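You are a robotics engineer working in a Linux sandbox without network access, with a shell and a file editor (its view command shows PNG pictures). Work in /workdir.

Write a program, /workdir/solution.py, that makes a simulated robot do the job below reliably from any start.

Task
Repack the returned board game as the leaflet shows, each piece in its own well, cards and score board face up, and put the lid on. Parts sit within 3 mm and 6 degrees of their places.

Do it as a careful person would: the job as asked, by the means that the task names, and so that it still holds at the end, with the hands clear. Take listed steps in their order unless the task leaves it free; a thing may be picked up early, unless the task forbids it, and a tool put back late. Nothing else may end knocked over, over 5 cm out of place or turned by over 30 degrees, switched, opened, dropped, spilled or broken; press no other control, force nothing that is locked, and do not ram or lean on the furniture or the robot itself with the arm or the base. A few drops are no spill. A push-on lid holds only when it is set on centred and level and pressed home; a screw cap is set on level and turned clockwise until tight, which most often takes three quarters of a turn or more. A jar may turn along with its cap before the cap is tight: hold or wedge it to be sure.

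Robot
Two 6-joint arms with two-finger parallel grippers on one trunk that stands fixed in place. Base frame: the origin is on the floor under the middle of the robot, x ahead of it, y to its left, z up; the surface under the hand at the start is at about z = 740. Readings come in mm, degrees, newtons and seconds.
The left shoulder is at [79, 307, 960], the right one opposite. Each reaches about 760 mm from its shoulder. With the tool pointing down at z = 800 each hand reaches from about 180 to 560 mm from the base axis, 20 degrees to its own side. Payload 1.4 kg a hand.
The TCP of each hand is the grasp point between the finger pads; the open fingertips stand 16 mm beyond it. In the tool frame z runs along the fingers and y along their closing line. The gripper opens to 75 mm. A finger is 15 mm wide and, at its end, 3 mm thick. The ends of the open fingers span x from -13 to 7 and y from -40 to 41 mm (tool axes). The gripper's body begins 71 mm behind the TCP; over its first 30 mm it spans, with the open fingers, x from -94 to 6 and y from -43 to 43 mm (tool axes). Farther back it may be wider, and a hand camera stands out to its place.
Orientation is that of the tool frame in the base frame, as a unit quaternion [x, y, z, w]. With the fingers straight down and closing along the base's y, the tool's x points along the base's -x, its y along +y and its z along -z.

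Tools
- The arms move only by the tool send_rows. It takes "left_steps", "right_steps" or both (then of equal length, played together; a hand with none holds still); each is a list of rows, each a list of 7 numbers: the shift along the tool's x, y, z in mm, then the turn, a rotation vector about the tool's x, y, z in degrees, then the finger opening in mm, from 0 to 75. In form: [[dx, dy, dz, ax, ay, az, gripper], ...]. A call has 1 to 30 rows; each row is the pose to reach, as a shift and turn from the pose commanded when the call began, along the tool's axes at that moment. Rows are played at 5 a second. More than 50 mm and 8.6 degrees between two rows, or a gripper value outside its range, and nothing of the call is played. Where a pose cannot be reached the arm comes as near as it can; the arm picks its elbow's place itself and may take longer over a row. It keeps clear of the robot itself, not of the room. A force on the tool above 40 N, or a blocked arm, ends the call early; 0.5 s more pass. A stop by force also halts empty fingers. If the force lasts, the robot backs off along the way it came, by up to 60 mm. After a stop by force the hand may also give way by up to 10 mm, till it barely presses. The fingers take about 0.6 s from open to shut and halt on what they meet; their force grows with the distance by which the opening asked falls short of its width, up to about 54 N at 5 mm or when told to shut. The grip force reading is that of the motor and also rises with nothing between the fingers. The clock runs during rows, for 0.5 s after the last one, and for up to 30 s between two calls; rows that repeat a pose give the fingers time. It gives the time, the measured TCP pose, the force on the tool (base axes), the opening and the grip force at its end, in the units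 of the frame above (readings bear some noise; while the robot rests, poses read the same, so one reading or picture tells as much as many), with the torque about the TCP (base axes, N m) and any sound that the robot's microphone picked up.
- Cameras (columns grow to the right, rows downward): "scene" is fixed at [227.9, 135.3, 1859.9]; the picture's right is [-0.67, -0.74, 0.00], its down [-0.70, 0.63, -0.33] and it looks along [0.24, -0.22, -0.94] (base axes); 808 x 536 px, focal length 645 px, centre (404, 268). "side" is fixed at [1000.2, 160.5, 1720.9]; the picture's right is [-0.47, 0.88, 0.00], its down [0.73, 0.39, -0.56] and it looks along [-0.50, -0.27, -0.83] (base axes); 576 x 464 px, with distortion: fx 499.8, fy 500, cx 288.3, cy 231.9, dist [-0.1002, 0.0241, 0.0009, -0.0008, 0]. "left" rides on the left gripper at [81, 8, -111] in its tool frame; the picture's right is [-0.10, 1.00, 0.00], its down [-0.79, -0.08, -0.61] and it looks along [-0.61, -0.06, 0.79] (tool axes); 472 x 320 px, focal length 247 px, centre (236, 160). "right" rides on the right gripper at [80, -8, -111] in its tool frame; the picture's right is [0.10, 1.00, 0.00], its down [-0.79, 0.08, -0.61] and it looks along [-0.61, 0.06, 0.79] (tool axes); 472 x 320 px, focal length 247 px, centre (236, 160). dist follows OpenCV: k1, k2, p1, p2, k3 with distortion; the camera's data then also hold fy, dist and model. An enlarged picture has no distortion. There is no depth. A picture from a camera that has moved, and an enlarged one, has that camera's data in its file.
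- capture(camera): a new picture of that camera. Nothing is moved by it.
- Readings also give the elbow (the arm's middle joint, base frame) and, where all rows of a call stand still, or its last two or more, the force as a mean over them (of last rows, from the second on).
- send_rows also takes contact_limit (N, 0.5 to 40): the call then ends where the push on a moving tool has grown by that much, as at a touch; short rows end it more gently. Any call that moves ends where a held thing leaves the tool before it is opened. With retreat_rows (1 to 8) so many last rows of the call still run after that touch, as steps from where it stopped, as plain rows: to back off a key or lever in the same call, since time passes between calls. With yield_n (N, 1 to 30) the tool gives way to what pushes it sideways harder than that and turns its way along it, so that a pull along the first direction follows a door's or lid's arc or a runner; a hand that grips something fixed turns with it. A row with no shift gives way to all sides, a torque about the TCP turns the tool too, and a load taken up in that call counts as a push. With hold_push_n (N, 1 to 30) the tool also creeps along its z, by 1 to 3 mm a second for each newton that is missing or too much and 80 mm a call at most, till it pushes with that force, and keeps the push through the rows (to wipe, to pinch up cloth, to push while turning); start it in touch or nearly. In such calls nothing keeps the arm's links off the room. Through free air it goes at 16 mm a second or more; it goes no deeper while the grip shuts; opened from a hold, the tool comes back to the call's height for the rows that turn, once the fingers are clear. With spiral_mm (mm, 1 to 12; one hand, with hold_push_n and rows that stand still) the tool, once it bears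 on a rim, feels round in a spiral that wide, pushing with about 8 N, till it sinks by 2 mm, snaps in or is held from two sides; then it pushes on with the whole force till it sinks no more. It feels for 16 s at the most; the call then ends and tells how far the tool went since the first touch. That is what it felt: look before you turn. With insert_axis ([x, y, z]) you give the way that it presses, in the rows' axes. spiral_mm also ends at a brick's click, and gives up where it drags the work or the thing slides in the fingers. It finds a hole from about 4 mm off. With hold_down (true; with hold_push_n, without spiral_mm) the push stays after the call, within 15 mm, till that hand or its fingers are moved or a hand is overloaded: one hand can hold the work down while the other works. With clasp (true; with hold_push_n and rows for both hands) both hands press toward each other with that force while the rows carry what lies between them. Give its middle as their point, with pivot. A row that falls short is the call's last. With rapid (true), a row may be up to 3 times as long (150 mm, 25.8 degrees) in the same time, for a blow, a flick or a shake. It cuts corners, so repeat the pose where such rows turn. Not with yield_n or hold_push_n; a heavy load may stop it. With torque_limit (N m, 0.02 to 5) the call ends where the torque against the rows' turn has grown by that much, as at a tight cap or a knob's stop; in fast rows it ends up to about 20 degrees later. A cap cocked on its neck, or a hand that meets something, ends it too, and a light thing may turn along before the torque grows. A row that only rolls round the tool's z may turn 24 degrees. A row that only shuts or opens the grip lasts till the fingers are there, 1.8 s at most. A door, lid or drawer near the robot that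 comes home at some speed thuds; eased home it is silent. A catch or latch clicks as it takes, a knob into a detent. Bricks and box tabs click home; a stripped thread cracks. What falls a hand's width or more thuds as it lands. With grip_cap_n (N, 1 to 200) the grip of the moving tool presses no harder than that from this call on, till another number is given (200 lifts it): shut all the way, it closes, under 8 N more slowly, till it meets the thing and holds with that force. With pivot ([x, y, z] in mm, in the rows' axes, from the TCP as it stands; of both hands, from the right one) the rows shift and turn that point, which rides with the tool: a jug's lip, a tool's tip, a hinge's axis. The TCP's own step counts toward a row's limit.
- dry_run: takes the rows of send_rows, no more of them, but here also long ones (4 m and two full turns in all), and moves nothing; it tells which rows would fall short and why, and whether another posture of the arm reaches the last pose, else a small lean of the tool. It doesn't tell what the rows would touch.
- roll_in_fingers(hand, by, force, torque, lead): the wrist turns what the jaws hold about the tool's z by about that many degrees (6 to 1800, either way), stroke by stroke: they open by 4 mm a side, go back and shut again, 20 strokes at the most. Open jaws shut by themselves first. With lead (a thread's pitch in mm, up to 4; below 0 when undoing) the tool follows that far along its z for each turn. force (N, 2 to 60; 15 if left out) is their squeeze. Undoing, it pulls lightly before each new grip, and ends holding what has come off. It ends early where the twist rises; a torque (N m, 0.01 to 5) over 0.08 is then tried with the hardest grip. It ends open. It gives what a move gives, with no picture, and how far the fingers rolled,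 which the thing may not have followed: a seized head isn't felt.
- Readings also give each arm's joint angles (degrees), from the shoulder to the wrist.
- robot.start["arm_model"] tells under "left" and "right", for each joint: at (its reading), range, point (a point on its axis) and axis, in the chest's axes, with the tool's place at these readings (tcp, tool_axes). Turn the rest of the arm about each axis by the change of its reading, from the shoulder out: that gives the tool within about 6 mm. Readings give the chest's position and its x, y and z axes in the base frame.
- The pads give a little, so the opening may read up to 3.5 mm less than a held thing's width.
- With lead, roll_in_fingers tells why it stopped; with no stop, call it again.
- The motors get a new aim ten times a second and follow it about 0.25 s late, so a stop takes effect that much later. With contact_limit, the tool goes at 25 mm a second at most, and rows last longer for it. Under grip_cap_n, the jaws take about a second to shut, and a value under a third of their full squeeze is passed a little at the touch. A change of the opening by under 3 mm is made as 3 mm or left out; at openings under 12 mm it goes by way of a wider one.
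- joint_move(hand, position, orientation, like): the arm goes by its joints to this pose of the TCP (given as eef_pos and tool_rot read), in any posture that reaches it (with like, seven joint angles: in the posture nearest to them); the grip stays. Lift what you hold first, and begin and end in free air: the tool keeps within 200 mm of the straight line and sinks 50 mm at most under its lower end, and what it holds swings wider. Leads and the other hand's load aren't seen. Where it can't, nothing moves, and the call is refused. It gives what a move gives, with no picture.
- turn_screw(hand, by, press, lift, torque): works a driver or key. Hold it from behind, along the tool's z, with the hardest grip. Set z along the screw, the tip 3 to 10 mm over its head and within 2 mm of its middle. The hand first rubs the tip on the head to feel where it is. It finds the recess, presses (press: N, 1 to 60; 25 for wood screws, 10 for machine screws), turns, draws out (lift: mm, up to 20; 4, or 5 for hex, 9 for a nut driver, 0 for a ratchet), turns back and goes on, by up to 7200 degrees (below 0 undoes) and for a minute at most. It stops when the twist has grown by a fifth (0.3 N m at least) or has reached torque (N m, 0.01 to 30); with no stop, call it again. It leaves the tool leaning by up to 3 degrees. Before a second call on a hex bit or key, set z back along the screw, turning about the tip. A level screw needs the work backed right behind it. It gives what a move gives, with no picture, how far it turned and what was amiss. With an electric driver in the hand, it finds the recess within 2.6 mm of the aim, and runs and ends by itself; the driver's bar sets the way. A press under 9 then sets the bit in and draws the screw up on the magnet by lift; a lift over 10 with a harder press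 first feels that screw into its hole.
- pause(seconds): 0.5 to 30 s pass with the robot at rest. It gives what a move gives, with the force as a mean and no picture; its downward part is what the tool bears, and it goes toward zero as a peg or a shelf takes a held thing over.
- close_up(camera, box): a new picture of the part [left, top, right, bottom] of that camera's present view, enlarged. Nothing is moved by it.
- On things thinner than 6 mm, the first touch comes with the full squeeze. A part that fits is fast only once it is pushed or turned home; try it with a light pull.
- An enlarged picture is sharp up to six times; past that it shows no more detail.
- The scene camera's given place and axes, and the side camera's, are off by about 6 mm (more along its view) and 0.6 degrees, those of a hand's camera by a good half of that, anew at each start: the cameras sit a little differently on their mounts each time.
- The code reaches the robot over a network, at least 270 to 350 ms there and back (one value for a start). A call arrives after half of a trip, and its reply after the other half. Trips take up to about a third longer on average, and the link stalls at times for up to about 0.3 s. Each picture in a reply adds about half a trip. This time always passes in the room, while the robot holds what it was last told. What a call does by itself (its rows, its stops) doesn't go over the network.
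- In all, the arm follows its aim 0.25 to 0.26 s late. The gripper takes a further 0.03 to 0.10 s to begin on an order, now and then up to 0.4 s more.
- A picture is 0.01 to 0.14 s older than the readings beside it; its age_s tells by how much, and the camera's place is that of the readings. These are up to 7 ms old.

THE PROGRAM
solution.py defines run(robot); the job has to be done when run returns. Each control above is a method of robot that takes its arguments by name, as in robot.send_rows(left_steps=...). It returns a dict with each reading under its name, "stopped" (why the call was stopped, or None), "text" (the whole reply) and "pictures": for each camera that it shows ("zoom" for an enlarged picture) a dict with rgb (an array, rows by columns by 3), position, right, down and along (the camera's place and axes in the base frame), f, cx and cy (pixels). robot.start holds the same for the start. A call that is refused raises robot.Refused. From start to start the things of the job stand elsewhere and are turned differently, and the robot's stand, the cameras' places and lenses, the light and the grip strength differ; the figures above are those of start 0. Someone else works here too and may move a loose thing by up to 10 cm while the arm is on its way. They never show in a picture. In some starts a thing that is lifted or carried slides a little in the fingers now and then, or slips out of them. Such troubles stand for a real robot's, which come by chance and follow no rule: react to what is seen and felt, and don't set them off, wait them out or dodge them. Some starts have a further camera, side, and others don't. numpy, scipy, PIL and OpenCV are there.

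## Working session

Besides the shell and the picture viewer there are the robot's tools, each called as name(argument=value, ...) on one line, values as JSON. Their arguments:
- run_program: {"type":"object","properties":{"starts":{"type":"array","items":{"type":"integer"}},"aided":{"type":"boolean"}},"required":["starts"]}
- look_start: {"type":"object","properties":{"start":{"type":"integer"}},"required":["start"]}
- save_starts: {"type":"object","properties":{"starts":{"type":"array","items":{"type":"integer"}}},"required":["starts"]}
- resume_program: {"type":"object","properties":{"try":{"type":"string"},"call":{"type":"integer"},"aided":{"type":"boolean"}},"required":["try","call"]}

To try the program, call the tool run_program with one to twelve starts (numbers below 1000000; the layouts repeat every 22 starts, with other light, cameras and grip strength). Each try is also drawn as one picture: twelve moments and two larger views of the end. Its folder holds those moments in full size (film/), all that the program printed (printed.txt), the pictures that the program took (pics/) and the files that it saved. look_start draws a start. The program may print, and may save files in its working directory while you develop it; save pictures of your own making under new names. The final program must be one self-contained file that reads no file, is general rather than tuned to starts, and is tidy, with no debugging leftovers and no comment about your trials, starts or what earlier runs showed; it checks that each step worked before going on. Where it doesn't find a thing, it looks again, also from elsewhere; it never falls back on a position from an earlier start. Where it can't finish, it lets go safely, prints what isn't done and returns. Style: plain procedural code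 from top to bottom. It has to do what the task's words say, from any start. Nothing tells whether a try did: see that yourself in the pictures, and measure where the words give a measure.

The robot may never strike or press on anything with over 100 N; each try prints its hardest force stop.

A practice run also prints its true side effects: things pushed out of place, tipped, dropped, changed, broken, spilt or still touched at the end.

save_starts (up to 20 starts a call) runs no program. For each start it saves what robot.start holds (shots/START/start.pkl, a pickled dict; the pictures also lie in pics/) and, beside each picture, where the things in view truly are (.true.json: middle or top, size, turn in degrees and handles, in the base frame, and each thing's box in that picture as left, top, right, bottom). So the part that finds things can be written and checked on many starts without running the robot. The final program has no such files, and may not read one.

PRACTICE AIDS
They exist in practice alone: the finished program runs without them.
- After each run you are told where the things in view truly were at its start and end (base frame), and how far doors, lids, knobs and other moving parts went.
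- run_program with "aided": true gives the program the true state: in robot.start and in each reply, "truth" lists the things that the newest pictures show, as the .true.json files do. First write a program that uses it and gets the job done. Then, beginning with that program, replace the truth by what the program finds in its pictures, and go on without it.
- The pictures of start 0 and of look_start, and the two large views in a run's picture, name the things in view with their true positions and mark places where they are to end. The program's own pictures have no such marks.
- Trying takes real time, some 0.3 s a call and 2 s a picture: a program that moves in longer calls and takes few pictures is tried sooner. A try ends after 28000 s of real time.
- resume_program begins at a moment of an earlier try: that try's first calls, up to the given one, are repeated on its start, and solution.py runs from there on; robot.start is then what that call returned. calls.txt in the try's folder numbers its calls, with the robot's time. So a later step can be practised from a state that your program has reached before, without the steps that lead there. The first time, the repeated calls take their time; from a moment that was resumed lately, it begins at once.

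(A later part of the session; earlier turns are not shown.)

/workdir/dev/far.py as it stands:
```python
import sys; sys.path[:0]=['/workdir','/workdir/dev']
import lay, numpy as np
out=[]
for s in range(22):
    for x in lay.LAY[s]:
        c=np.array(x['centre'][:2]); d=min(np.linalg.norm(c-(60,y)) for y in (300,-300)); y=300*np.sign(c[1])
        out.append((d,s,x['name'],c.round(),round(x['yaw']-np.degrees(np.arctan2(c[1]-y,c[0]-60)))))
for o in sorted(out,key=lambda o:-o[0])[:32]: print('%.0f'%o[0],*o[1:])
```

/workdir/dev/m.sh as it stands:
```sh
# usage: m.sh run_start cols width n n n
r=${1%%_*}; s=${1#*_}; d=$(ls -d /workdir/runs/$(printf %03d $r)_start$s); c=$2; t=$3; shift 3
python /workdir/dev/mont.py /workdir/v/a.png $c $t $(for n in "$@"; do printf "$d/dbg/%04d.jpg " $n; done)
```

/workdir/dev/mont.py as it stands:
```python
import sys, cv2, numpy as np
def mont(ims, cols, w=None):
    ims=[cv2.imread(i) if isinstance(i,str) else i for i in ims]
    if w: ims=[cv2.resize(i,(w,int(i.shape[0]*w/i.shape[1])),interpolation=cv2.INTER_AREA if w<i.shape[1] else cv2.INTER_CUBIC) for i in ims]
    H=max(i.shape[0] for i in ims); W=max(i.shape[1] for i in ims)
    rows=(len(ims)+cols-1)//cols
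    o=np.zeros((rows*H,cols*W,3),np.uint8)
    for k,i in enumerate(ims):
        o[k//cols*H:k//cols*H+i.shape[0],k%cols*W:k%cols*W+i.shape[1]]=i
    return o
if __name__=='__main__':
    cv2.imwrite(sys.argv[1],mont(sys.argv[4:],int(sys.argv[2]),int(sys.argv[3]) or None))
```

```bash
cd /workdir; F='creep\|^    \|^left off\|^right off\|^leaflet'; show(){ n=$(grep -n "TROUBLE $2" runs/$1/log.txt | head -1 | cut -d: -f1); echo "===== $1"; sed -n "$((n-$3)),$((n+$4))p" runs/$1/log.txt | grep -v "$F" | cut -c1-140; }; show 097_start239 "the box" 8 8; show 097_start246 "the box" 8 8; show 097_start238 "the second" 14 6;  show 097_start237 "the timer" 14 6; grep -n "SLID\|SEAT timer\|PACK timer\|STAGE timer" runs/097_start237/log.txt | cut -c1-120;  echo; grep "SLID" runs/097_start235/log.txt | cut -c1-100
```

```text
===== 097_start239
  touch 11.074887117488629 8.999053370528031 [ 0.6 -1.3 11.7]
  fit 48 left first die f769 n244 share 0.99 step [-0.13  0.13  0.38] [ 0.06 -0.06  0.05] chi 0.3 
== state 83
BOX 0.7 [310.   0.] [] t=177/163
DRAG box right 50 [ 337.12 -118.81] [310.   0.] -90 [ 0. 74. 48.] 180 0.0 t=177/164
  there box 0.4
  fit 49 scene box f2228 n518 share 0.00 step [0.   0.01 0.01] [0. 0. 0.] chi 0.0 REJECT
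TROUBLE the box is not where it was t=195/170
search scene box [316. -24. 740.] -> box [('box', [0.91])]
  settle box 0.91 False 0.92 620 [313.5 -24.  740. ]
  fit 50 scene box f2069 n677 share 0.92 step [ 0.6  -0.07 -0.4 ] [ 0.   -0.1   0.23] chi 0.5 
===== 097_start246
  again box [0.94, 0.9] [0.9, 0.9, 0.9]
  fit 51 right box f311 n462 share 0.90 step [ 1.07 -2.3  -0.14] [-0.1  -0.37 -0.06] chi 1.8 
  fit 52 right box f298 n408 share 0.09 step [-0.47  0.38 -0.07] [0.01 0.03 0.09] chi 0.5 REJECT
  fit 53 right box f298 n414 share 0.08 step [-0.43  3.9  -0.39] [-0.02 -0.    0.87] chi 1.2 REJECT
  again box [0.48, 0.73] [0.42, 0.44, 0.08]
  fit 54 right box f298 n434 share 0.44 step [ 32.47 -29.14  -0.69] [ 0.11 -0.03 -0.93] chi 1.7 REJECT
TROUBLE the box is not where it was t=179/187
search scene box [ 502. -168.  740.] -> box [('box', [0.87])]
  settle box 0.87 False 0.84 545 [ 507. -173.  740.]
  fit 55 scene box f1992 n648 share 0.84 step [-1.19  0.17 -0.14] [ 0.08 -0.06 -1.92] chi 0.5 
===== 097_start238
  look [ 1.46  0.99 -0.79] [1.38 0.38 2.63] [-2.5  2.4 -2.4]
  fit 163 left second die f688 n93 share 0.96 step [ 0.4  -0.21 -0.09] [ 1.02 -0.51  0.58] chi 3.0 
  fit 164 left box f688 n72 share 0.92 step [0.08 0.42 0.42] [ 0.11 -0.09  0.09] chi 1.5 
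  look [ 2.48  0.62 -0.21] [0.12 0.18 2.18] [  4.8 -10.9  -2.2]
  fit 165 left second die f690 n40 share 1.00 step [-0.23  0.48  0.16] [ 0.72 -0.04  0.  ] chi 2.0 
  fit 166 left box f690 n76 share 0.89 step [-0.51  0.45  0.28] [ 0.06 -0.12  0.  ] chi 1.2 
  look [0.94 0.55 0.09] [ 0.52  0.87 -3.09] [-0.5  0.1  3.8]
  fit 167 left box f247 n192 share 0.98 step [ 0.93 -0.74  0.33] [-0.11  0.03  0.08] chi 1.4 
  fit 168 left box f997 n72 share 0.97 step [0.06 0.12 0.19] [-0.08 -0.09 -0.02] chi 1.5 
  fit 169 left second die f997 n99 share 0.86 step [0.14 0.02 0.03] [-0.51  0.89  0.55] chi 1.1 
SEAT second die False 0.86 [-0.02  0.14  0.03]  t=590/445
TROUBLE the second die has not settled in its well t=590/445
  fit 170 right box f339 n390 share 0.98 step [ 0.61 -0.97  0.34] [ 0.02 -0.11 -0.08] chi 1.1 
  fit 171 right box f1454 n78 share 0.94 step [ 0.11 -0.02  0.02] [ 0.05 -0.06  0.05] chi 0.8 
  fit 172 right second die f1454 n101 share 0.90 step [0.31 0.35 0.  ] [-0.13  0.01  0.39] chi 0.5 
SEAT second die True 0.9 [-0.35  0.31  0.01]  t=607/453
===== 097_start237
  fit 127 left box f247 n231 share 0.90 step [ 0.3   0.05 -0.19] [ 0.02 -0.02 -0.04] chi 0.7 
  fit 128 left timer f412 n159 share 0.84 step [0.09 0.01 0.12] [-0.34  0.   -0.08] chi 0.9 
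  fit 129 left box f412 n153 share 0.93 step [ 0.24  0.15 -0.04] [-0.03  0.08  0.07] chi 1.1 
  look [ 0.68 -0.67 -0.13] [0.07 0.18 2.34] [-4.8  7.2  1.4]
  fit 130 left timer f410 n125 share 0.76 step [-0.09 -0.08 -0.01] [0.02 0.   0.09] chi 0.7 
  fit 131 left box f410 n146 share 0.88 step [-0.23  0.05 -0.28] [-0.04  0.06 -0.02] chi 0.6 
  look [ 0.46 -0.48 -0.08] [ 0.17  0.27 -4.89] [-3.   7.5  2.2]
  fit 132 left box f247 n231 share 0.89 step [ 0.08 -0.67 -0.08] [-0.07 -0.06 -0.05] chi 0.8 
  fit 133 left box f527 n142 share 0.80 step [0.01 0.16 0.06] [-0.02  0.1   0.08] chi 1.3 
  fit 134 left timer f527 n99 share 0.87 step [ 0.09 -3.04  0.09] [ 0.09 -0.01 -0.3 ] chi 2.5 
SEAT timer False 0.87 [3.01 0.13 0.08]  t=460/331
TROUBLE the timer has not settled in its well t=460/331
search scene timer [ 194.89 -178.44  751.  ] -> timer [('timer', [0.0, 0.04])]
search scene timer [ 182.67 -124.67  751.  ] -> timer [('timer', [0.0, 0.11])]
search scene timer [351.33 114.89 751.  ] -> timer [('timer', [0.4, 0.45])]
  settle timer 0.45 False 0.06 6 [354.08 115.81 751.  ]
search scene timer [ 182.67 -146.67  775.  ] -> timer [('timer', [0.0, 0.05])]
search scene timer [185.11  -2.44 751.  ] -> timer [('timer', [0.0, 0.15])]
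103:STAGE timer 2.3 left [330. 200. 751.] t=118/152
285:PACK timer 0.3 left 10.0 t=424/312
317:SEAT timer False 0.87 [3.01 0.13 0.08]  t=460/331
412:SEAT timer True 0.96 [ 1.93  0.01 -0.09]  t=611/446
625:SLID [-4.12 -0.02 -0.1   1.08 -6.13 -0.59] t=847/577
632:SLID [ 0.95  0.11 -2.62  0.09  2.28 -0.01] t=856/581
692:SEAT timer True 0.94 [1.71 0.12 0.02]  t=915/614
740:SEAT timer True 0.95 [ 1.91  0.   -0.56]  t=980/666
800:SEAT timer True 0.96 [ 1.75  0.12 -1.2 ]  t=1043/694

SLID [ 1.05  0.04 -1.85 -0.15  5.84  0.11] t=466/309
SLID [-0.49 -0.    0.78  0.23 -5.43 -0.09] t=470/312
SLID [ 0.58  0.02 -1.31  0.03  6.07  0.03] t=518/336
SLID [-0.09 -0.04  0.4   0.18 -5.66 -0.05] t=520/339
SLID [ 0.19  0.03 -0.59 -0.06  5.77  0.03] t=525/342
SLID [-0.44 -0.05  0.86  0.04 -5.84 -0.03] t=528/346
SLID [ 0.25  0.03 -0.72 -0.12  5.8   0.06] t=533/349
SLID? lost
SLID [ 1.63  0.01 -0.27 -0.06  5.84  0.12] t=592/382
SLID [ 0.25 -0.11 -4.57 -3.49  0.01 -0.01] t=809/494
```

```bash
cd /workdir; F='creep\|^    \|^left off\|^right off\|^leaflet'; n=$(grep -n "TROUBLE the second" runs/097_start235/log.txt | head -1 | cut -d: -f1); sed -n "$((n-40)),$((n))p" runs/097_start235/log.txt | grep -v "$F" | cut -c1-140 | head -24
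```

```text
  fit 151 left second die f1241 n231 share 0.93 step [-0.96  1.17  0.29] [ 0.05 -0.03  0.18] chi 1.4 
  fit 152 left second die f1163 n228 share 0.96 step [0.24 0.18 0.1 ] [ 0.04 -0.06 -0.03] chi 0.4 
  grip error [ 1.12 -0.08  0.31 -0.13 -0.48 -0.46]
  width 17.2 18
  fit 153 left second die f905 n104 share 1.00 step [0.09 0.29 0.45] [0.46 0.   0.26] chi 0.4 
  slide? 1.0 1.0 104 104 [-0.39 -0.03 -0.35 -0.17 -0.45 -0.21] 0.6
  fit 154 left second die f905 n104 share 1.00 step [0.08 0.29 0.45] [0.44 0.05 0.3 ] chi 0.7 
  fit 155 left second die f904 n88 share 0.80 step [-1.63  0.01  1.17] [-0.03  6.07 -0.  ] chi 0.8 
  slide? 0.81 0.8 72 70 [ 0.58  0.02 -1.31  0.03  6.07  0.03] 3.9
SLID [ 0.58  0.02 -1.31  0.03  6.07  0.03] t=518/336
  fit 156 left second die f898 n88 share 0.82 step [-0.18  0.04  0.15] [-0.02 -0.32 -0.02] chi 0.2 
  slide? 0.82 0.82 72 72 [ 0.15  0.04 -0.22  0.03 -0.32  0.01] 0.3
  fit 157 left second die f898 n88 share 0.82 step [-0.11  0.04  0.09] [-0.02 -0.18 -0.02] chi 0.3 
  fit 158 left second die f897 n104 share 1.00 step [ 0.76 -0.07 -0.5 ] [-0.24 -5.65 -0.02] chi 0.7 
  slide? 0.0 1.0 0 104 [-0.09 -0.04  0.4   0.18 -5.66 -0.05] 4.3
SLID [-0.09 -0.04  0.4   0.18 -5.66 -0.05] t=520/339
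  fit 159 left second die f896 n104 share 1.00 step [ 0.36 -0.01 -0.19] [ 0.03  0.1  -0.21] chi 0.3 
  slide? 1.0 1.0 104 104 [-0.26 -0.01  0.32  0.06  0.1   0.2 ] 0.5
  fit 160 left second die f896 n104 share 1.00 step [ 0.2  -0.01 -0.09] [ 0.01  0.11 -0.15] chi 0.4 
  fit 161 left second die f898 n88 share 0.93 step [-0.95  0.05  0.67] [ 0.08  5.77 -0.03] chi 0.6 
  slide? 0.94 0.93 84 82 [ 0.19  0.03 -0.59 -0.06  5.77  0.03] 4.0
SLID [ 0.19  0.03 -0.59 -0.06  5.77  0.03] t=525/342
  fit 162 left second die f896 n88 share 0.91 step [-0.12  0.03  0.1 ] [-0.02 -0.04  0.01] chi 0.1 
  slide? 0.91 0.91 80 80 [ 0.08  0.03 -0.14  0.01 -0.04 -0.02] 0.2
```

```bash
cd /workdir; sh dev/m.sh 97_235 3 520 153 155 156 158 160 161
```

```text
(no output)
```

View /workdir/v/a.png

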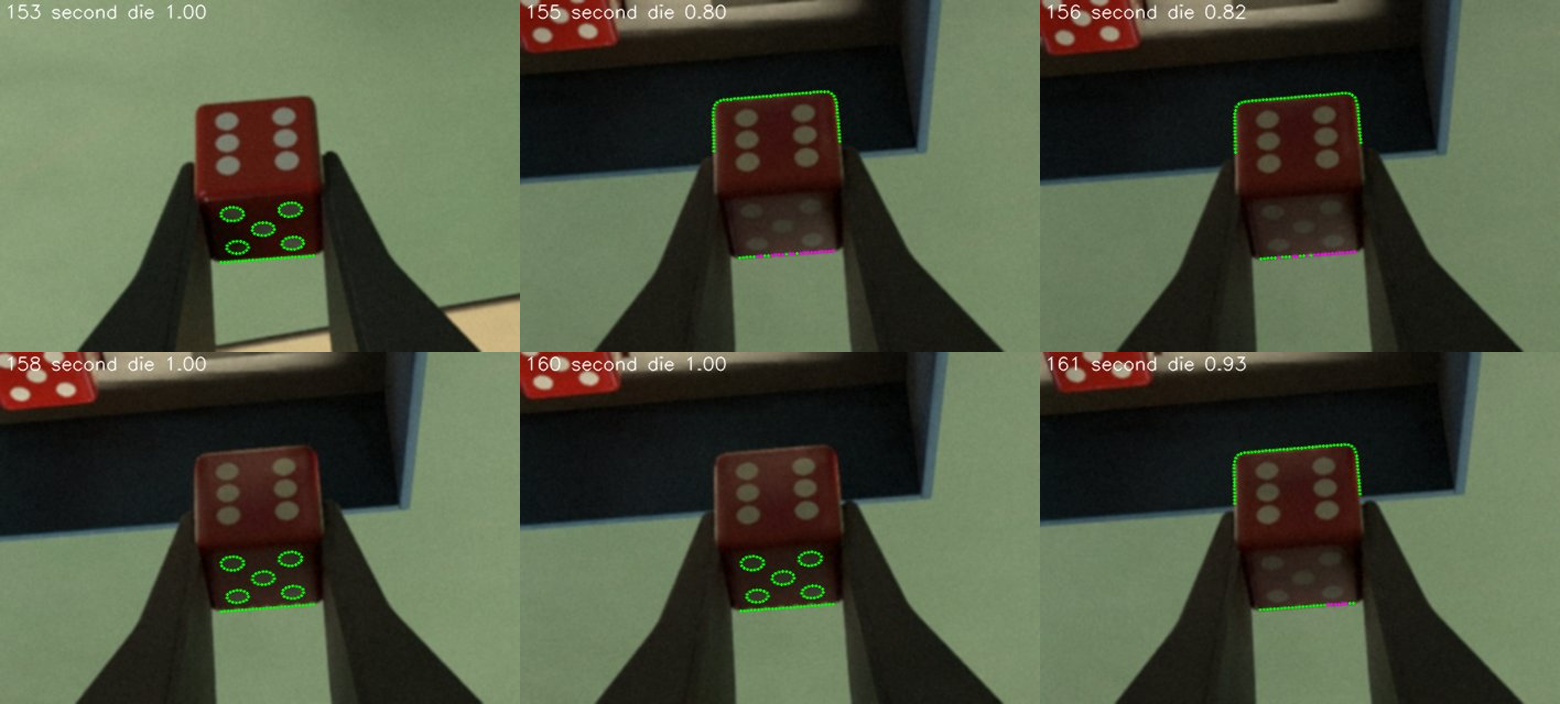

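```bash
cd /workdir; wc -l dev/fake.py dev/sweep.py dev/lay.py dev/far.py; cat dev/fake.py dev/sweep.py dev/lay.py | cut -c1-200
```

```text
  41 dev/fake.py
  27 dev/sweep.py
  18 dev/lay.py
   8 dev/far.py
  94 total
"""planning-only test: things are teleported"""
import sys,pickle,time; sys.path[:0]=['/workdir','/workdir/dev']
from solution import *
import solution as S, lay
from mont import mont
S._D.save=False
class Fake:
    def __init__(s,st): s.start=st
def world(s,rng=None):
    st=pickle.load(open(f'/workdir/shots/{s%22}/start.pkl','rb')); w=new_world(Fake(st)); L=list(lay.LAY[s%22]); w.leaflet=pickle.load(open('/workdir/dev/leaflets.pkl','rb'))[s%22]
    for t in w.things:
        key=t.name.split()[-1]; x=[x for x in L if x['name'].endswith(key)][0]; L.remove(x)
        j=np.random.default_rng(s*99+len(L)).uniform(-1,1,3)*(7,7,3)*(s>=22); suppose(w,t,on_table(*(x['centre'][:2]+j[:2]),(x['yaw']+j[2])*DEG)@t.rests[0],flat_spread(1,1))
    return w
log=[]
def tilt(T): return '%+d'%(np.degrees(np.arcsin(-T[2,0])))
def pick_up(w,h,p,g):
    c,P=way_to_thing(w,h,p,pose_of(w,p),g); log.append('%s:%s%s'%(p.name[:3],h[0],tilt(P@g[0]))); p.g=g
def put_down(w,p,P): log.append('>'+'^'*int(round(tipping(p,P,pose_of(w,p))/1.57))); suppose(w,p,P,flat_spread(1,1))
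def insert(w,p): p.packed=True; follow_box(w)
S.see_held=S.inspect=S.check_board=lambda *a:0
def drag_box(w,way,h,g): log.append('DRAG%s%d'%(h[0],len(way))); suppose(w,w.box,way[-1],flat_spread(1,1))
def lift_lid_on(w,t): log.append('LID %.1f %s'%(clasp_plan(w,pose_of(w,w.lid))[0],list(t.values()))); w.lid.packed=True
class Pulled(Exception): pass
_dp=S.dragging_plan
def dp(w,t,way,g,s=0):
    r=_dp(w,t,way,g,s)
    if r: suppose(w,t,way[r[2]-1],flat_spread(1,1)); follow_box(w); log.append('DRAG-%s-%s%d%s'%(t.name[:5] if g[1] or g[2] else 'shove',r[0][0],r[2],'s'*bool(s))+('(%d,%d,%d)'%(*way[r[2]-1][:2,3],yaw
    return r
S.pick_up,S.put_down,S.insert,S.lift_lid_on,S.press_lid,S.dragging_plan=pick_up,put_down,insert,lift_lid_on,(lambda w:0),dp
if __name__=='__main__':
  for s in map(int,sys.argv[1:]):
    w=world(s); log.clear(); t0=time.time()
    try:
        for k in range(40):
            try: next_step(w)
            except Pulled: pass
            if w.lid.packed: break
        else: log.append('LOOP')
    except Trouble as e: log.append('TROUBLE '+str(e))
    print(s,'%.0fs'%(time.time()-t0),pose_of(w,w.box)[:2,3].round(),' '.join(log).replace(' >','>')[:420],flush=True)
import sys,pickle,time; sys.path[:0]=['/workdir']; sys.path.append('/workdir/dev')
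from solution import *
import solution as S, lay
S._D.save=False
S.dbg_fit=lambda *a:0
class Fake:
    def __init__(s,st): s.start=st
    def capture(s,camera): return s.start
    def close_up(s,camera,box):
        p=dict(s.start['pictures'][camera]); H,W=p['rgb'].shape[:2]; k=W/(box[2]-box[0])
        M=np.array([[k,0,(0.5-box[0])*k-.5],[0,k,(0.5-box[1])*k-.5]])
        p['rgb']=cv2.warpAffine(np.asarray(p['rgb']),M,(W,H),flags=cv2.INTER_CUBIC,borderMode=cv2.BORDER_REPLICATE)
        p['f']*=k; p['cx']=(p['cx']-box[0])*k; p['cy']=(p['cy']-box[1])*k
        return {'pictures':{'zoom':p}}
for s in range(*map(int,sys.argv[1:])):
    st=pickle.load(open(f'/workdir/shots/{s}/start.pkl','rb')); w=new_world(Fake(st)); t0=time.time()
    w.overview=take_view(w,'scene'); big=[w.box,w.lid,w.pieces[-1]]; search(w,w.overview,big)
    L=lay.LAY[s%22]; out=[]
    for t in big:
        key=t.name.split()[-1]; c=[x for x in L if x['name'].endswith(key)]
        if t.found:
            d=min(norm(np.array(x['centre'])[:2]-pose_of(w,t)[:2,3]) for x in c)
            if d>38 or pose_of(w,t)[2,2]<.9: out.append('FALSE %s %s'%(t.name,pose_of(w,t)[:3,3].round()))
        else:
            hid=[not in_sight(w.overview,project(w.overview,carry(inv(w.value['scene']),np.array([x['centre']],float))),hand_outlines(w,w.overview),3+t.size.max()/4)[0] for x in c]
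            if not any(hid): out.append('miss '+t.name)
    if out: print(s,out,flush=True)
import sys,pickle; sys.path[:0]=['/workdir/dev']
import numpy as np,cv2
from mont import mont
LAY=pickle.load(open('/workdir/dev/layouts.pkl','rb'))
C={'box':(120,60,0),'pawn':(0,150,0),'die':(0,0,220),'timer':(0,0,0),'tub':(0,190,230),'pack':(200,0,200),'board':(60,120,180),'lid':(200,160,0)}
def px(p): return (int(140-p[1]*.24),int(190-(p[0]-100)*.24))
def draw(L,title):
    im=np.full((195,290,3),255,np.uint8); cv2.rectangle(im,(0,0),(289,194),(0,0,0))
    for s in (1,-1): cv2.circle(im,px((60,300*s)),int(520*.24),(220,220,220))
    cv2.rectangle(im,px((245,110)),px((395,-110)),(200,200,255)); cv2.line(im,px((725,226)),px((725,-226)),(150,150,150))
    for t in L:
        k=t['name'].split()[-1]
        if k not in C: continue
        a=np.radians(t['yaw']); R=np.array([[np.cos(a),-np.sin(a)],[np.sin(a),np.cos(a)]]); h=np.array(t['size'][:2])/2
        P=[px(R@(h*s)+t['centre'][:2]) for s in ((1,1),(1,-1),(-1,-1),(-1,1))]; cv2.polylines(im,[np.array(P)],True,C[k],1,cv2.LINE_AA)
        if k in('box','lid'): cv2.line(im,px(t['centre']),px(R@(0,60)+t['centre'][:2]),C[k])
    cv2.putText(im,title,(4,14),0,.45,(0,0,0)); return im
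if __name__=='__main__': cv2.imwrite('/workdir/v/a.png',mont([draw(LAY[s],str(s)) for s in range(22)],5))
```

```bash
cd /workdir; cat src/p7_plan.py src/p9_box.py
```

```text
# ---------------------------------------------------------------- planning grips

REACH_IN = np.array([0.0, 12, 30, 52, 75])
OPEN_TO_GRIP, OPEN_TO_RELEASE = 14.0, 6.0
SPOTS = np.array([(x, y) for x in range(250, 540, 40) for y in range(-400, 401, 40)], float)
# By how many degrees a piece may lean when it is let go on the mat.
LEANS, LEANS_AT_NEED = (0, -8, 8, -15, 15), (0, -8, 8, -15, 15, -25, 25, -40, 40)


def approach(tools, distances, upright=False):
    """For each tool pose, poses on the way to it: from straight above, or else half along the fingers."""
    back = np.array([0, 0, 1.0]) - (0 if upright else 1) * tools[..., :3, 2]
    ways = np.repeat(tools[..., None, :, :], len(distances), -3)
    ways[..., :3, 3] += (back / norm(back, axis=-1, keepdims=True))[..., None, :] * np.array(distances)[:, None]
    return ways


def best_way(w, hand, ways, opening, limits, extra=0.0, slack=0.0):
    """The least cost among ways of the tool, and that way's index.

    Each limit gives solids, the least gap that the hand must keep from them, and a gap that is ample.
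    A plan that is under way is given some mm of slack.
    """
    costs = strain(w, hand, ways, slack).max(1) + 2 * (1 + ways[:, 0, 2, 2]) + extra
    balls, best = hand_points(min(opening, 75)), (np.inf, 0)
    for k in np.argsort(costs):
        cost = costs[k]
        for solids, least, ample in limits:
            if cost < best[0]:
                gap = clearance(ways[k], balls, solids).min()
                cost += 2 * ramp(gap, ample, least) ** 2 if gap > least - slack else np.inf
        best = min(best, (cost, k))
    return best


def box_limits(w, box, but):
    """The limits for a hand that reaches into the box: the insert, the walls, and the pieces in their wells."""
    packed = [(box @ piece.seat, piece.size / 2) for piece in w.pieces if piece.packed and piece is not but]
    middle, half = w.box.solids[0]
    return [([(box @ shift(*middle), half)] + packed, 0.5, 1),
            ([(box @ shift(*middle), half) for middle, half in box_walls(12)], 1, 5)]


def opening_for(w, pose, grip):
    return min(grip[1] + (OPEN_TO_RELEASE + 1 if is_in_box(w, pose) else OPEN_TO_GRIP), 75)


def way_to_thing(w, hand, thing, pose, grip, like=None, slack=0.0):
    """The cost of a grip on a thing at rest at a pose, and the best way round to take it."""
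    poses = pose @ thing.turns
    tools = poses @ grip[0]
    limits = [([TABLE_SOLID, (pose, thing.size / 2 - 1)], 1, 1.1), (obstacles(w, [thing])[1:], 3, 18)]
    extra = 0 if like is None else np.nan_to_num(norm(true_joints(w, hand, tools) - like, axis=1))
    if is_in_box(w, pose):
        limits = [limits[0], (limits[1][0], 1, 1.1), *box_limits(w, pose_of(w, w.box), thing)]
    else:
        # The camera should not have to look through the box.
        shell = raised(pose_of(w, w.box), BOX_TOP / 2), w.box.size / 2 + 5
        extra = extra + 5 * blocked((tools @ w.value[hand])[:, :3, 3], pose[:3, 3], [shell])
    slack = max(slack, min(thing.failures / 2, SLACK - 0.5))
    cost, k = best_way(w, hand, approach(tools, REACH_IN), opening_for(w, pose, grip), limits, extra, slack)
    return cost, poses[k]


def way_to_rest(w, hand, piece, place, grip, leans=LEANS, slack=0.0):
    """The cost of putting a piece down at a place with a grip, its pose there, and the tool's."""
    best = (np.inf, place, None)
    for lean in leans:
        if abs(lean) / 4 < best[0]:
            leaning = grip[0] @ shift(*PAD) @ turn(Y, lean * DEG) @ shift(*-PAD)
            cost, pose = way_to_thing(w, hand, piece, place, (leaning, grip[1]), slack=slack)
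            lift = TABLE - extent(piece, pose @ leaning @ inv(grip[0]))[0][2]
            best = cheapest(best, (cost + abs(lean) / 4, pose, raised(pose @ leaning, lift)))
    return best


def way_to_seat(w, hand, piece, grip, box, slack=0.0):
    """The cost of putting a piece into a box with a grip, and the pose in the box at which to let it go."""
    seats, opening = piece.seat @ piece.turns, grip[1] + OPEN_TO_RELEASE
    balls, depth = hand_points(opening), piece.rim - extent(piece, piece.seat)[0][2]
    # The fingertips stay above the insert, the nearer to it the shallower the well is.
    lowest = (carry(seats @ grip[0], balls[:, :3])[..., 2] - balls[:, 3]).min(1)
    drops = np.maximum(0, INSERT_TOP + np.clip(depth / 8, 1.2, 2) - lowest)
    seats[:, 2, 3] += drops
    tools = box @ seats @ grip[0]
    upright = -tools[:, 2, 2]
    fits = (upright > np.cos((26 + 4 * slack) * DEG)) & (depth - drops > 4 - slack / 1.25)
    # The camera should see the piece over the box's wall.
    corners, eyes = carry(seats, block(*piece.size)) + (0, 0, 10), (seats @ grip[0] @ w.value[hand])[:, None, :3, 3]
    crossings = corners + (eyes - corners) * np.maximum(BOX_TOP - corners[..., 2:], 0) / (eyes - corners)[..., 2:]
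    hidden = (np.abs(crossings[..., :2]) > (BOX_X - WALL, BOX_Y - WALL)).any(-1).mean(-1)
    extra = np.where(fits, 12 * (1 - upright) + 3 * hidden, np.inf)
    limits = box_limits(w, box, piece)
    if norm((box - pose_of(w, w.box))[:3]) < 5:
        limits.append((obstacles(w, [other for other in w.pieces if other.packed] + [piece, w.box]), 3, 18))
    cost, k = best_way(w, hand, approach(tools, REACH_IN[:4], True), opening, limits, extra, slack)
    return cost, seats[k]


def possible(options):
    """The options that can be done, cheapest first; each begins with its cost."""
    return sorted((option for option in options if np.isfinite(option[0])), key=lambda option: option[0])


def cheapest(*options):
    return min(options, key=lambda option: option[0])


def grips_on(w, piece):
    """The grips on a piece, with what they cost; in the box also those by the very fingertips.

    After failures the costs are shuffled, so that another grip gets its turn.
    """
    backs = (0, 3, 5.5) if is_in_box(w, pose_of(w, piece)) else (0,)
    chance = np.random.default_rng(piece.failures)
    return [(back / 3 + chance.uniform(0, np.clip(piece.failures - 1, 0, 2)), (pose @ shift(z=-back), width))
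            for back in backs for pose, width in piece.grips]


def ways_in(w, piece, box):
    return possible((cost + way_to_seat(w, hand, piece, grip, box)[0], hand, grip)
                    for hand in HANDS for cost, grip in grips_on(w, piece))


def direct_plan(w, piece, pose, entries):
    """The cost, the hand and the grip with which a piece best goes from a pose into its well."""
    best = (np.inf, None, None)
    for cost, hand, grip in entries:
        if cost < best[0]:
            best = cheapest(best, (cost + way_to_thing(w, hand, piece, pose, grip)[0], hand, grip))
    return best


def free_spots(w, thing, keep_clear=()):
    """Places on the mat with room for a thing, each with a cost that grows as the room shrinks."""
    points = np.c_[SPOTS, np.full(len(SPOTS), TABLE + 8)]
    solids = obstacles(w, [thing])[1:] + list(keep_clear)
    room = np.min([gaps(points, solid) for solid in solids], 0) - thing.size.max() / 2
    cost = np.where(room > 18, 2 * ramp(room, 70, 18) ** 2, np.inf)
    cost += norm(SPOTS - pose_of(w, thing)[:2, 3], axis=1) / 600
    return possible(zip(cost, SPOTS))


def can_rest(piece, rest, grip, leans=LEANS):
    """Whether a grip leaves the hand above the mat when the piece rests in a certain way."""
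    return -(rest @ piece.turns @ grip[0])[:, 2, 2].min() > np.cos((60 + max(leans)) * DEG)


def resting_plans(w, piece, hand, grip, rest, taker, keep_clear=(), leans=LEANS):
    """The costs and poses of the best few places where a hand could put a piece down for the hand that takes it."""
    if not can_rest(piece, rest, grip, leans):
        return []
    spots = [(cost + max(abs(norm(spot - shoulder(either)[:2]) - 360) for either in (hand, taker)) / 120, spot)
             for cost, spot in free_spots(w, piece, keep_clear)]
    return possible((cost + way[0], way[1]) for cost, spot in possible(spots)[:6]
                    for pose in lying_ways(piece, rest, spot, 0.5 * piece.size.max(), 45 * DEG)
                    for way in [way_to_rest(w, hand, piece, pose, grip, leans)])


def staging_plan(w, piece, entries, keep_clear=()):
    """The cost, the hand, the grip and the pose for setting a piece down where it is easily put into its well."""
    pose = pose_of(w, piece)
    picks = possible((cost + way_to_thing(w, hand, piece, pose, grip)[0], hand, grip)
                     for hand in HANDS for cost, grip in grips_on(w, piece))
    best = (np.inf, None, None, None)
    rests = possible((12 * round(tipping(piece, rest, piece.seat) / (90 * DEG)), rest) for rest in piece.rests)
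    for wrong_way, rest in rests:
        # A piece that is to rest the wrong way up has to be taken next by a grip that can turn it over.
        turning = [(0, hand, grip) for hand in HANDS for grip in piece.grips
                   if any(cost < wrong_way and can_rest(piece, better, grip) for cost, better in rests)]
        onward, count = (turning, None) if wrong_way else (entries, 10)
        for first, hand, grip in picks:
            if first + wrong_way >= best[0]:
                break
            taker = cheapest((np.inf, hand), *((cost + 2 * (other != hand), other) for cost, other, _ in onward))[1]
            for second, place in (plan for taker in dict.fromkeys((taker, hand))
                                  for plan in resting_plans(w, piece, hand, grip, rest, taker, keep_clear)[:count]):
                if first + second + wrong_way < best[0]:
                    third = wrong_way + min(direct_plan(w, piece, place, onward)[0], 8)
                    best = cheapest(best, (first + second + third, hand, grip, place))
    return best


# ---------------------------------------------------------------- pulling the box within reach

WORK_PLACES = [(x, y) for x in (310, 340) for y in (0, 40, -40, 80, -80)]


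def work_yaw(w):
    """The box is to stand across the robot's front, that way round which is nearer to how the lid lies."""
    if w.work_yaw is None:
        w.work_yaw = np.copysign(90 * DEG, yaw_of(pose_of(w, w.lid)))
    return w.work_yaw


def box_is_placed(w):
    pose, slack = pose_of(w, w.box), 25 if any(piece.packed for piece in w.pieces) else 10
    return (abs(pose[0, 3] - 325) < 15 + slack and abs(pose[1, 3]) < 80 + slack
            and abs(wrapped(yaw_of(pose) - work_yaw(w))) < 0.6 * slack * DEG)


def box_ways(w):
    """Ways of the box to a work place, each with its cost and the pieces that stand in it."""
    start = pose_of(w, w.box)
    spin = wrapped(work_yaw(w) - yaw_of(start))
    fixed = solids_of(w, [w.lid]) + [w.leaflet]
    options = []
    for spin in [spin] + [spin - np.copysign(2 * np.pi, spin)] * int(abs(spin) > 110 * DEG):
        for x, y in WORK_PLACES:
            for timing in TIMINGS:
                way = ground_way(start, np.array([x, y]), spin, timing)
                blockers = [piece for piece in w.pieces
                            if not piece.packed and is_hit(w.box, way, solids_of(w, [piece]), 13)]
                cost = 3 * len(blockers) + 20 * is_hit(w.box, way, fixed, 8) + abs(spin) / 2
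                options.append((cost + (x - 310) / 30 + (y / 60) ** 2 + 0.1 * TIMINGS.index(timing), way, blockers))
    return possible(options)


def place_box(w):
    """Takes the box one step towards a place that both hands reach well."""
    for _, way, blockers in box_ways(w)[:25]:
        dbg("BOX", round(_, 1), way[-1][:2, 3], [b.name for b in blockers])  #DBG
        if blockers:
            swept = [(raised(pose, 20), w.box.size / 2 + 8) for pose in way[::-5]]
            for piece in blockers:
                if set_aside(w, piece, ways_in(w, piece, way[-1]), swept):
                    return
            return make_room(w, blockers[0], swept)
        if drag(w, w.box, [way], ([grip for grip, _ in w.box.grips], 20, 0)):
            return
    make_room(w, w.box)


# ---------------------------------------------------------------- the lid

SQUEEZE, HOOK_DEPTH, COCK_X, COCK_Y = 15.0, 13.0, 17.0, 19.0
BEND = np.array([0.3, 0.1, 0.1, 0.4, 1.2, 0.6]) * DEG
LID_HALF_HEIGHT, LID_GYRATION = LID_SIZE[2] / 2, 125.0
LID_TIMINGS = TIMINGS[:2] + [((0.4, 1), (0, 0.6), (0, 1))]


def clasp_tip(hand):
    """The outer edge of the inner fingertip, with which a wide open hand bears on the lid's side."""
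    return np.array([1, -40.4 * HANDS[hand], 16])


def clasp_grip(w, hand, tilt, gap):
    """The tool's pose in the lid's frame, with its fingertip a gap away from the lid's side."""
    side = HANDS[hand]
    return (turn(Z, 90 * DEG - work_yaw(w)) @ shift(side * (LID_SIZE[0] / 2 + gap), 0, 8) @ turn(Y, 10 * DEG * side)
            @ turn(Z, -90 * DEG) @ turn(Y, -tilt * DEG) @ DOWN @ shift(*-clasp_tip(hand)))


def clasp_plan(w, lid):
    """The cost of lifting the lid from a pose onto the box between both hands, and each hand's tilt."""
    seat = pose_of(w, w.box) @ w.lid.seat
    poses = np.array([lid, raised(lid, 90), raised(seat, 70), seat])
    total, tilts, solids = 0, {}, solids_of(w, [w.box]) + [w.leaflet]
    for hand in HANDS:
        options = []
        for tilt in (12, 0, 22):
            tools = np.concatenate([poses @ clasp_grip(w, hand, tilt, gap) for gap in (18, -SQUEEZE)])
            cost = strain(w, hand, tools).max() + 0.02 * abs(tilt - 12)
            if np.isfinite(cost) and clearance(tools[:2], hand_points(75), solids).min() > 8:
                options.append((cost, tilt))
        cost, tilts[hand] = min(options, default=(np.inf, 0))
        total += cost
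    return total, tilts


def shove_lid(w, spin):
    """Turns the lid by shoving a side near its end with the shut fingers, and tells whether it could."""
    start, options = pose_of(w, w.lid), []
    fingers = np.array([pose @ shift(z=-6)
                        for pose, _ in grips(0, [(yaw, 0) for yaw in range(0, 360, 20)], (0, 20, 35, 50))])
    for quarter, most in product(range(4), (40 * DEG, 22 * DEG)):
        side, (depth, length) = turn(Z, quarter * 90 * DEG), np.roll(LID_SIZE[:2] / 2, quarter)
        lever, angle = -np.sign(spin) * (length - 16), np.clip(spin, -most, most)
        pivot = start @ side @ shift(y=-LID_GYRATION ** 2 / lever)
        way = pivot @ turn(Z, np.linspace(0, angle + np.copysign(2 * DEG, spin), 50)) @ inv(pivot) @ start
        tools = side @ shift(-depth - 10, lever) @ fingers
        tools = tools[clearance(tools, hand_points(0), [(np.eye(4), LID_SIZE / 2)]) > 3]
        x, y = way[-1][:2, 3]
        if 330 < x < max(660, start[0, 3]) and abs(y) < 520 and not is_hit(w.lid, way, obstacles(w, [w.lid])[1:], 25):
            options.append((np.hypot(x - 500, y / 2) / 100 + 6 * abs(spin - angle), way, tools))
    return any(drag(w, w.lid, [way], (tools, 0, 0)) for _, way, tools in possible(options))


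def bring_lid(w):
    """Takes the lid one step towards a place where both hands can lift it, even if it ends a little askew.

    If it has to turn much and there is no room for that, it is first pulled into the open.
    """
    start = pose_of(w, w.lid)
    spin = wrapped(work_yaw(w) - yaw_of(start))
    if abs(spin) < 12 * DEG:
        places = [(sum(min(clasp_plan(w, on_table(x + 10, y, work_yaw(w) + askew * DEG) @ w.lid.rests[0])[0], 5)
                       for askew in (-7, 7)), (x, y)) for x, y in product(range(340, 581, 30), range(-260, 261, 40))]
    elif shove_lid(w, spin):
        return
    else:
        places = [(np.hypot(x - 490, abs(y) - 350) / 100, (x, y))
                  for x, y in product(range(430, 581, 30), range(-420, 421, 70))]
    places = possible((cost + norm(place - start[:2, 3]) / 500, np.array(place)) for cost, place in places
                      if cost < 10 and norm(place - start[:2, 3]) > 50)
    ways = (ground_way(start, place, spin * (abs(spin) < 12 * DEG), timing)
            for _, place in places for timing in LID_TIMINGS)
    ways = list(islice((way for way in ways if not is_hit(w.lid, way, obstacles(w, [w.lid])[1:], 16)), 12))
    if not (drag(w, w.lid, ways, (top_grips(w.lid), 75, PUSH)) or drag_nearer(w, w.lid)):
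        raise Trouble("no hand can pull the lid within reach")


def pair_pose(w):
    """A frame between the two fingertips that clasp the lid."""
    left, right = (tool_pose(w, hand) @ shift(*clasp_tip(hand)) for hand in HANDS)
    across = (left - right)[:3, 3]
    ahead = np.cross(across, (left + right)[:3, 2])
    axes = np.stack([across, ahead, np.cross(across, ahead)], 1)
    pose = shift(*(left + right)[:3, 3] / 2)
    pose[:3, :3] = axes / norm(axes, axis=0)
    return pose


def move_lid(w, goals, pace):
    """Carries the clasped lid through poses."""
    start, held = pose_of(w, w.lid), inv(pair_pose(w)) @ pose_of(w, w.lid)
    way = [start]
    for goal in goals:
        way += between(way[-1], goal, pace, pace / 2)
    lead(w, {hand: [pose @ inv(start) @ tool_pose(w, hand) for pose in way[1:]] for hand in HANDS}, 2, True)
    suppose(w, w.lid, pair_pose(w) @ held, spread(1 + 0.02 * pace * len(way), 0.5 + 0.04 * len(way)))
    for hand in HANDS:
        at = w.index[hand + " bend"]
        w.cov[at, at] += np.diag((BEND / 3) ** 2)


def see_lid(w):
    """Looks with all cameras at the box and the clasped lid, which may have swung between the fingertips.

    One picture alone may mislead, so they are weighed in that order in which they agree best.
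    """
    views = [take_view(w, hand) for hand in HANDS] + [view_of(w, "scene", w.lid, 15)]
    swings = pose_of(w, w.lid) @ shift(z=8) @ turn(X, np.array([0, -5, 5, -11, 11]) * DEG) @ shift(z=-8)
    loosen(w, w.lid, spread(0, (0, 2, 0)))
    cov, values, results = w.cov, w.value, []
    for k, pose in enumerate(swings):
        for first in range(3):
            w.cov, w.value = cov.copy(), dict(values, lid=pose)
            order = views[first:] + views[:first]
            shares = np.array([fit(w, view, w.lid, reach=5, need=0.3, surprise=7) for view in order])
            results.append((0.1 * bool(k) - shares.sum(), shares, w.cov, w.value))
        if cheapest(*results)[0] < -2.1:
            break
    _, shares, w.cov, w.value = cheapest(*results)
    dbg("  orders", [(round(float(r[0]), 2)) for r in results], shares)  #DBG
    if np.sum(shares >= 0.3) < 2:
        raise Trouble("the lid is not where it should be")
    for view in views:
        fit(w, view, w.box, reach=3, need=0.6, surprise=5)
    off = as_step(inv(pose_of(w, w.box) @ w.lid.seat) @ pose_of(w, w.lid)) / spread(1, 1)  #DBG
    dbg("LID", off, [w.arms[h].force.tolist() for h in HANDS], *[w.value[h + " bend"] / DEG for h in HANDS])  #DBG


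def clasp_lid(w, tilts):
    for hand in HANDS:
        w.arms[hand].opening = 75.0
        rise(w, hand)
        travel(w, hand, raised(pose_of(w, w.lid) @ clasp_grip(w, hand, tilts[hand], 18), 75))
        locate(w, hand, w.lid)
    for hand in HANDS:
        tip = shift(*clasp_tip(hand))
        for gap, height in ((14, 12), (6, 0)):
            goal = raised(pose_of(w, w.lid) @ clasp_grip(w, hand, tilts[hand], gap), height)
            close_in(w, hand, tip, goal @ tip, 1.5, 1, pace=8)
            if height:
                see(w, hand, w.lid)
    lead(w, {hand: [pose_of(w, w.lid) @ clasp_grip(w, hand, tilts[hand], gap) for gap in np.linspace(5, -SQUEEZE, 10)]
             for hand in HANDS}, 2)
    w.clasped = True
    for hand in HANDS:
        forget(w, hand + " bend", BEND)
    loosen(w, w.lid, flat_spread(3, 1))
    see_lid(w)


def unclasp_lid(w):
    """Moves the hands apart and up."""
    outward = pair_pose(w)[:3, 0]
    w.clasped = False
    for hand in HANDS:
        forget(w, hand + " bend")
        w.value[hand + " bend"][:] = 0
    for move in (lambda side: shift(*outward * side * 14), lambda side: shift(z=70)):
        lead(w, {hand: between(tool_pose(w, hand), move(side) @ tool_pose(w, hand), 4, 2)
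                 for hand, side in HANDS.items()})


def cocked(w, aside, depth, rises):
    """The lid's pose with its near left corner lowest: aside from the box's corner along x and y,
    a depth below the rim, and with the next corners along x and y higher by the rises."""
    corner = np.sign(pose_of(w, w.box)[:2, :2].T @ (-1, 1))
    inside, outside = corner * (LID_SIZE[:2] / 2 - WALL), corner * (np.array([BOX_X, BOX_Y]) + aside)
    tilt = turn(Y, rises[0] / 2 / inside[0]) @ turn(X, -rises[1] / 2 / inside[1])
    return pose_of(w, w.box) @ shift(*outside, BOX_TOP - depth) @ tilt @ shift(*-inside, LID_HALF_HEIGHT)


def hook_lid_on(w, gap):
    """Hooks one corner of the lid over the box. Then draws it against the left wall and lowers its right end,
    and draws it against the near wall and lowers its far side."""
    for depth, pace in ((-20, 8), (-6, 2), (3, 2), (HOOK_DEPTH, 2)):
        see_lid(w)
        move_lid(w, [cocked(w, gap, depth, (COCK_X, COCK_Y))], pace)
    for steps in ([((-2, gap), (COCK_X, COCK_Y)), ((-3.5, gap), (0, COCK_Y))],
                  [((1, -2), (0, COCK_Y)), ((1, -4), (0, 0))]):
        see_lid(w)
        loosen(w, w.box, flat_spread(4, 1))
        move_lid(w, [cocked(w, aside, HOOK_DEPTH, rises) for aside, rises in steps], 1)
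    for _ in range(3):
        see_lid(w)
        height, lean = lid_height(w)
        if height < 5 or height + 100 * lean > LID_SIZE[2] - WALL - 2:
            break
        lid = pose_of(w, w.lid)
        move_lid(w, [on_table(*lid[:2, 3], yaw_of(lid)) @ raised(w.lid.seat, max(height - 12, 1))], 2)
    if height >= 15:
        raise Trouble("the lid does not go over the box")


def lid_height(w):
    """How high the lid is above its seat, and how far it leans."""
    lid = pose_of(w, w.lid)
    return lid[2, 3] - TABLE - w.lid.seat[2, 3], np.arccos(min(lid[2, 2], 1))


def lift_lid_on(w, tilts):
    """Lifts the lid between both hands and sets it on the box; if it does not go on, it is laid down again."""
    for hand in HANDS:
        park(w, hand)
    see(w, "scene", w.box, 20)
    clasp_lid(w, tilts)
    lying = pose_of(w, w.lid)
    lifted = raised(lying, TABLE + CARRY_HEIGHT + 10 + LID_HALF_HEIGHT - lying[2, 3])
    try:
        for _ in range(2):
            move_lid(w, [lifted], 6)
        hook_lid_on(w, 3 + w.lid.tries / 3)
    except Trouble:
        move_lid(w, [raised(pose_of(w, w.lid), lifted[2, 3] - pose_of(w, w.lid)[2, 3]), lifted, raised(lying, 12)], 6)
        move_lid(w, [raised(lying, -2)], 2)
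        raise
    unclasp_lid(w)
    suppose(w, w.lid, pose_of(w, w.lid), spread((1, 1, 5), 1.5))


def press_lid(w):
    """Presses the lid home with two fingertips, and looks whether it is."""
    lid = pose_of(w, w.lid)
    ways = approach(lid @ np.array(top_grips(w.lid)), REACH_IN)
    _, k, hand = min((*best_way(w, hand, ways, 75, [(obstacles(w, w.things), 3, 18)]), hand) for hand in HANDS)
    grip = top_grips(w.lid)[k]
    take_over(w, hand)
    travel(w, hand, approach(lid @ grip, REACH_IN)[-1])
    see(w, hand, w.lid)
    lid = pose_of(w, w.lid)
    home = on_table(*lid[:2, 3], yaw_of(lid)) @ w.lid.seat
    close_in(w, hand, np.eye(4), raised(lid @ grip, 2), 2, 2, pace=8)
    tool = tool_pose(w, hand)
    lead(w, {hand: between(tool, raised(home @ grip, -10), 2, 2)}, 4)
    dbg("PRESS", w.arms[hand].force, (tool - tool_pose(w, hand))[:3, 3])  #DBG
    slide(w, hand, approach(tool, REACH_IN)[-1], 8)
    suppose(w, w.lid, home, spread((2, 2, 4), 1.5))
    see(w, hand, w.lid)
    park(w, hand)
    see(w, "scene", w.lid, 20)
    height, lean = lid_height(w)
    dbg("HOME", height, lean / DEG)  #DBG
    w.lid.packed = abs(height) < 2.5 and lean < 1.2 * DEG


def check_board(w):
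    """Looks from above, with the hands out of the way, whether the score board lies within its fence."""
    board = w.pieces[-1]
    for hand in HANDS:
        park(w, hand)
    see(w, "scene", w.box, 20)
    seat = pose_of(w, board)
    suppose(w, board, seat, spread((1.5, 1.5, 3), 1))
    seen = fit_lengthwise(w, view_of(w, "scene", board, 20), board)
    if not seen or norm((pose_of(w, board) - seat)[:2, 3]) > 2.8:
        # At first a hand takes a closer look; if the doubt comes back, the board is set in anew.
        board.packed, board.found = False, seen and board.failures > 0
        raise Trouble("the score board does not lie within its fence")
    dbg("BOARD", (pose_of(w, board) - seat)[:3, 3])  #DBG


def close_box(w):
    """Takes the lid one step towards its place on the box."""
    if is_in_box(w, pose_of(w, w.lid)) and lid_height(w)[0] < 15:
        return press_lid(w)
    if not is_in_box(w, pose_of(w, w.lid)):
        check_board(w)
    cost, tilts = clasp_plan(w, pose_of(w, w.lid))
    dbg("CLASP", round(cost, 1), tilts, pose_of(w, w.lid)[:3, 3], yaw_of(pose_of(w, w.lid)) / DEG)  #DBG
    if cost > 1 + w.lid.tries / 2:
        return bring_lid(w)
    lift_lid_on(w, tilts)
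    press_lid(w)
```

```bash
cd /workdir && cat dev/build.py && python dev/build.py final && wc -l solution.py && grep -n "DBG\|dbg\|_Count" solution.py | head; awk 'length>120' solution.py | head; python -c "import ast;ast.parse(open('solution.py').read());print('parses')"; python -m pyflakes solution.py 2>&1 | head; df -h /workdir | tail -1
```

```text
import sys,glob,re
final='final' in sys.argv
src=''.join(open(f).read() for f in sorted(glob.glob('/workdir/src/p*.py')))
if final: src=''.join(l for l in src.splitlines(True) if '#DBG' not in l)
else: src+='\n\n'+open('/workdir/dev/dbg.py').read()
src=src.rstrip()+'\n'
for a in sys.argv[1:]:
    if a.endswith('.py'): src+='\n\n'+open(a).read()
for a in sys.argv[1:]:
    if re.fullmatch(r'\d+(_\d+)?:\d+',a):
        r,n=a.split(':'); n=int(n); r,_,s=r.partition('_'); d=glob.glob('/workdir/runs/%03d_start%s'%(int(r),s or '*'))[0]; src+='_D.resume=(%r,%d)\n'%(d,n); print(d)
open('/workdir/solution.py','w').write(src)
print(len(src.splitlines()),'lines')
2652 lines
2652 solution.py
parses
python3.13: No module named pyflakes
/dev/vda        252G   48G   34G  59% /
```

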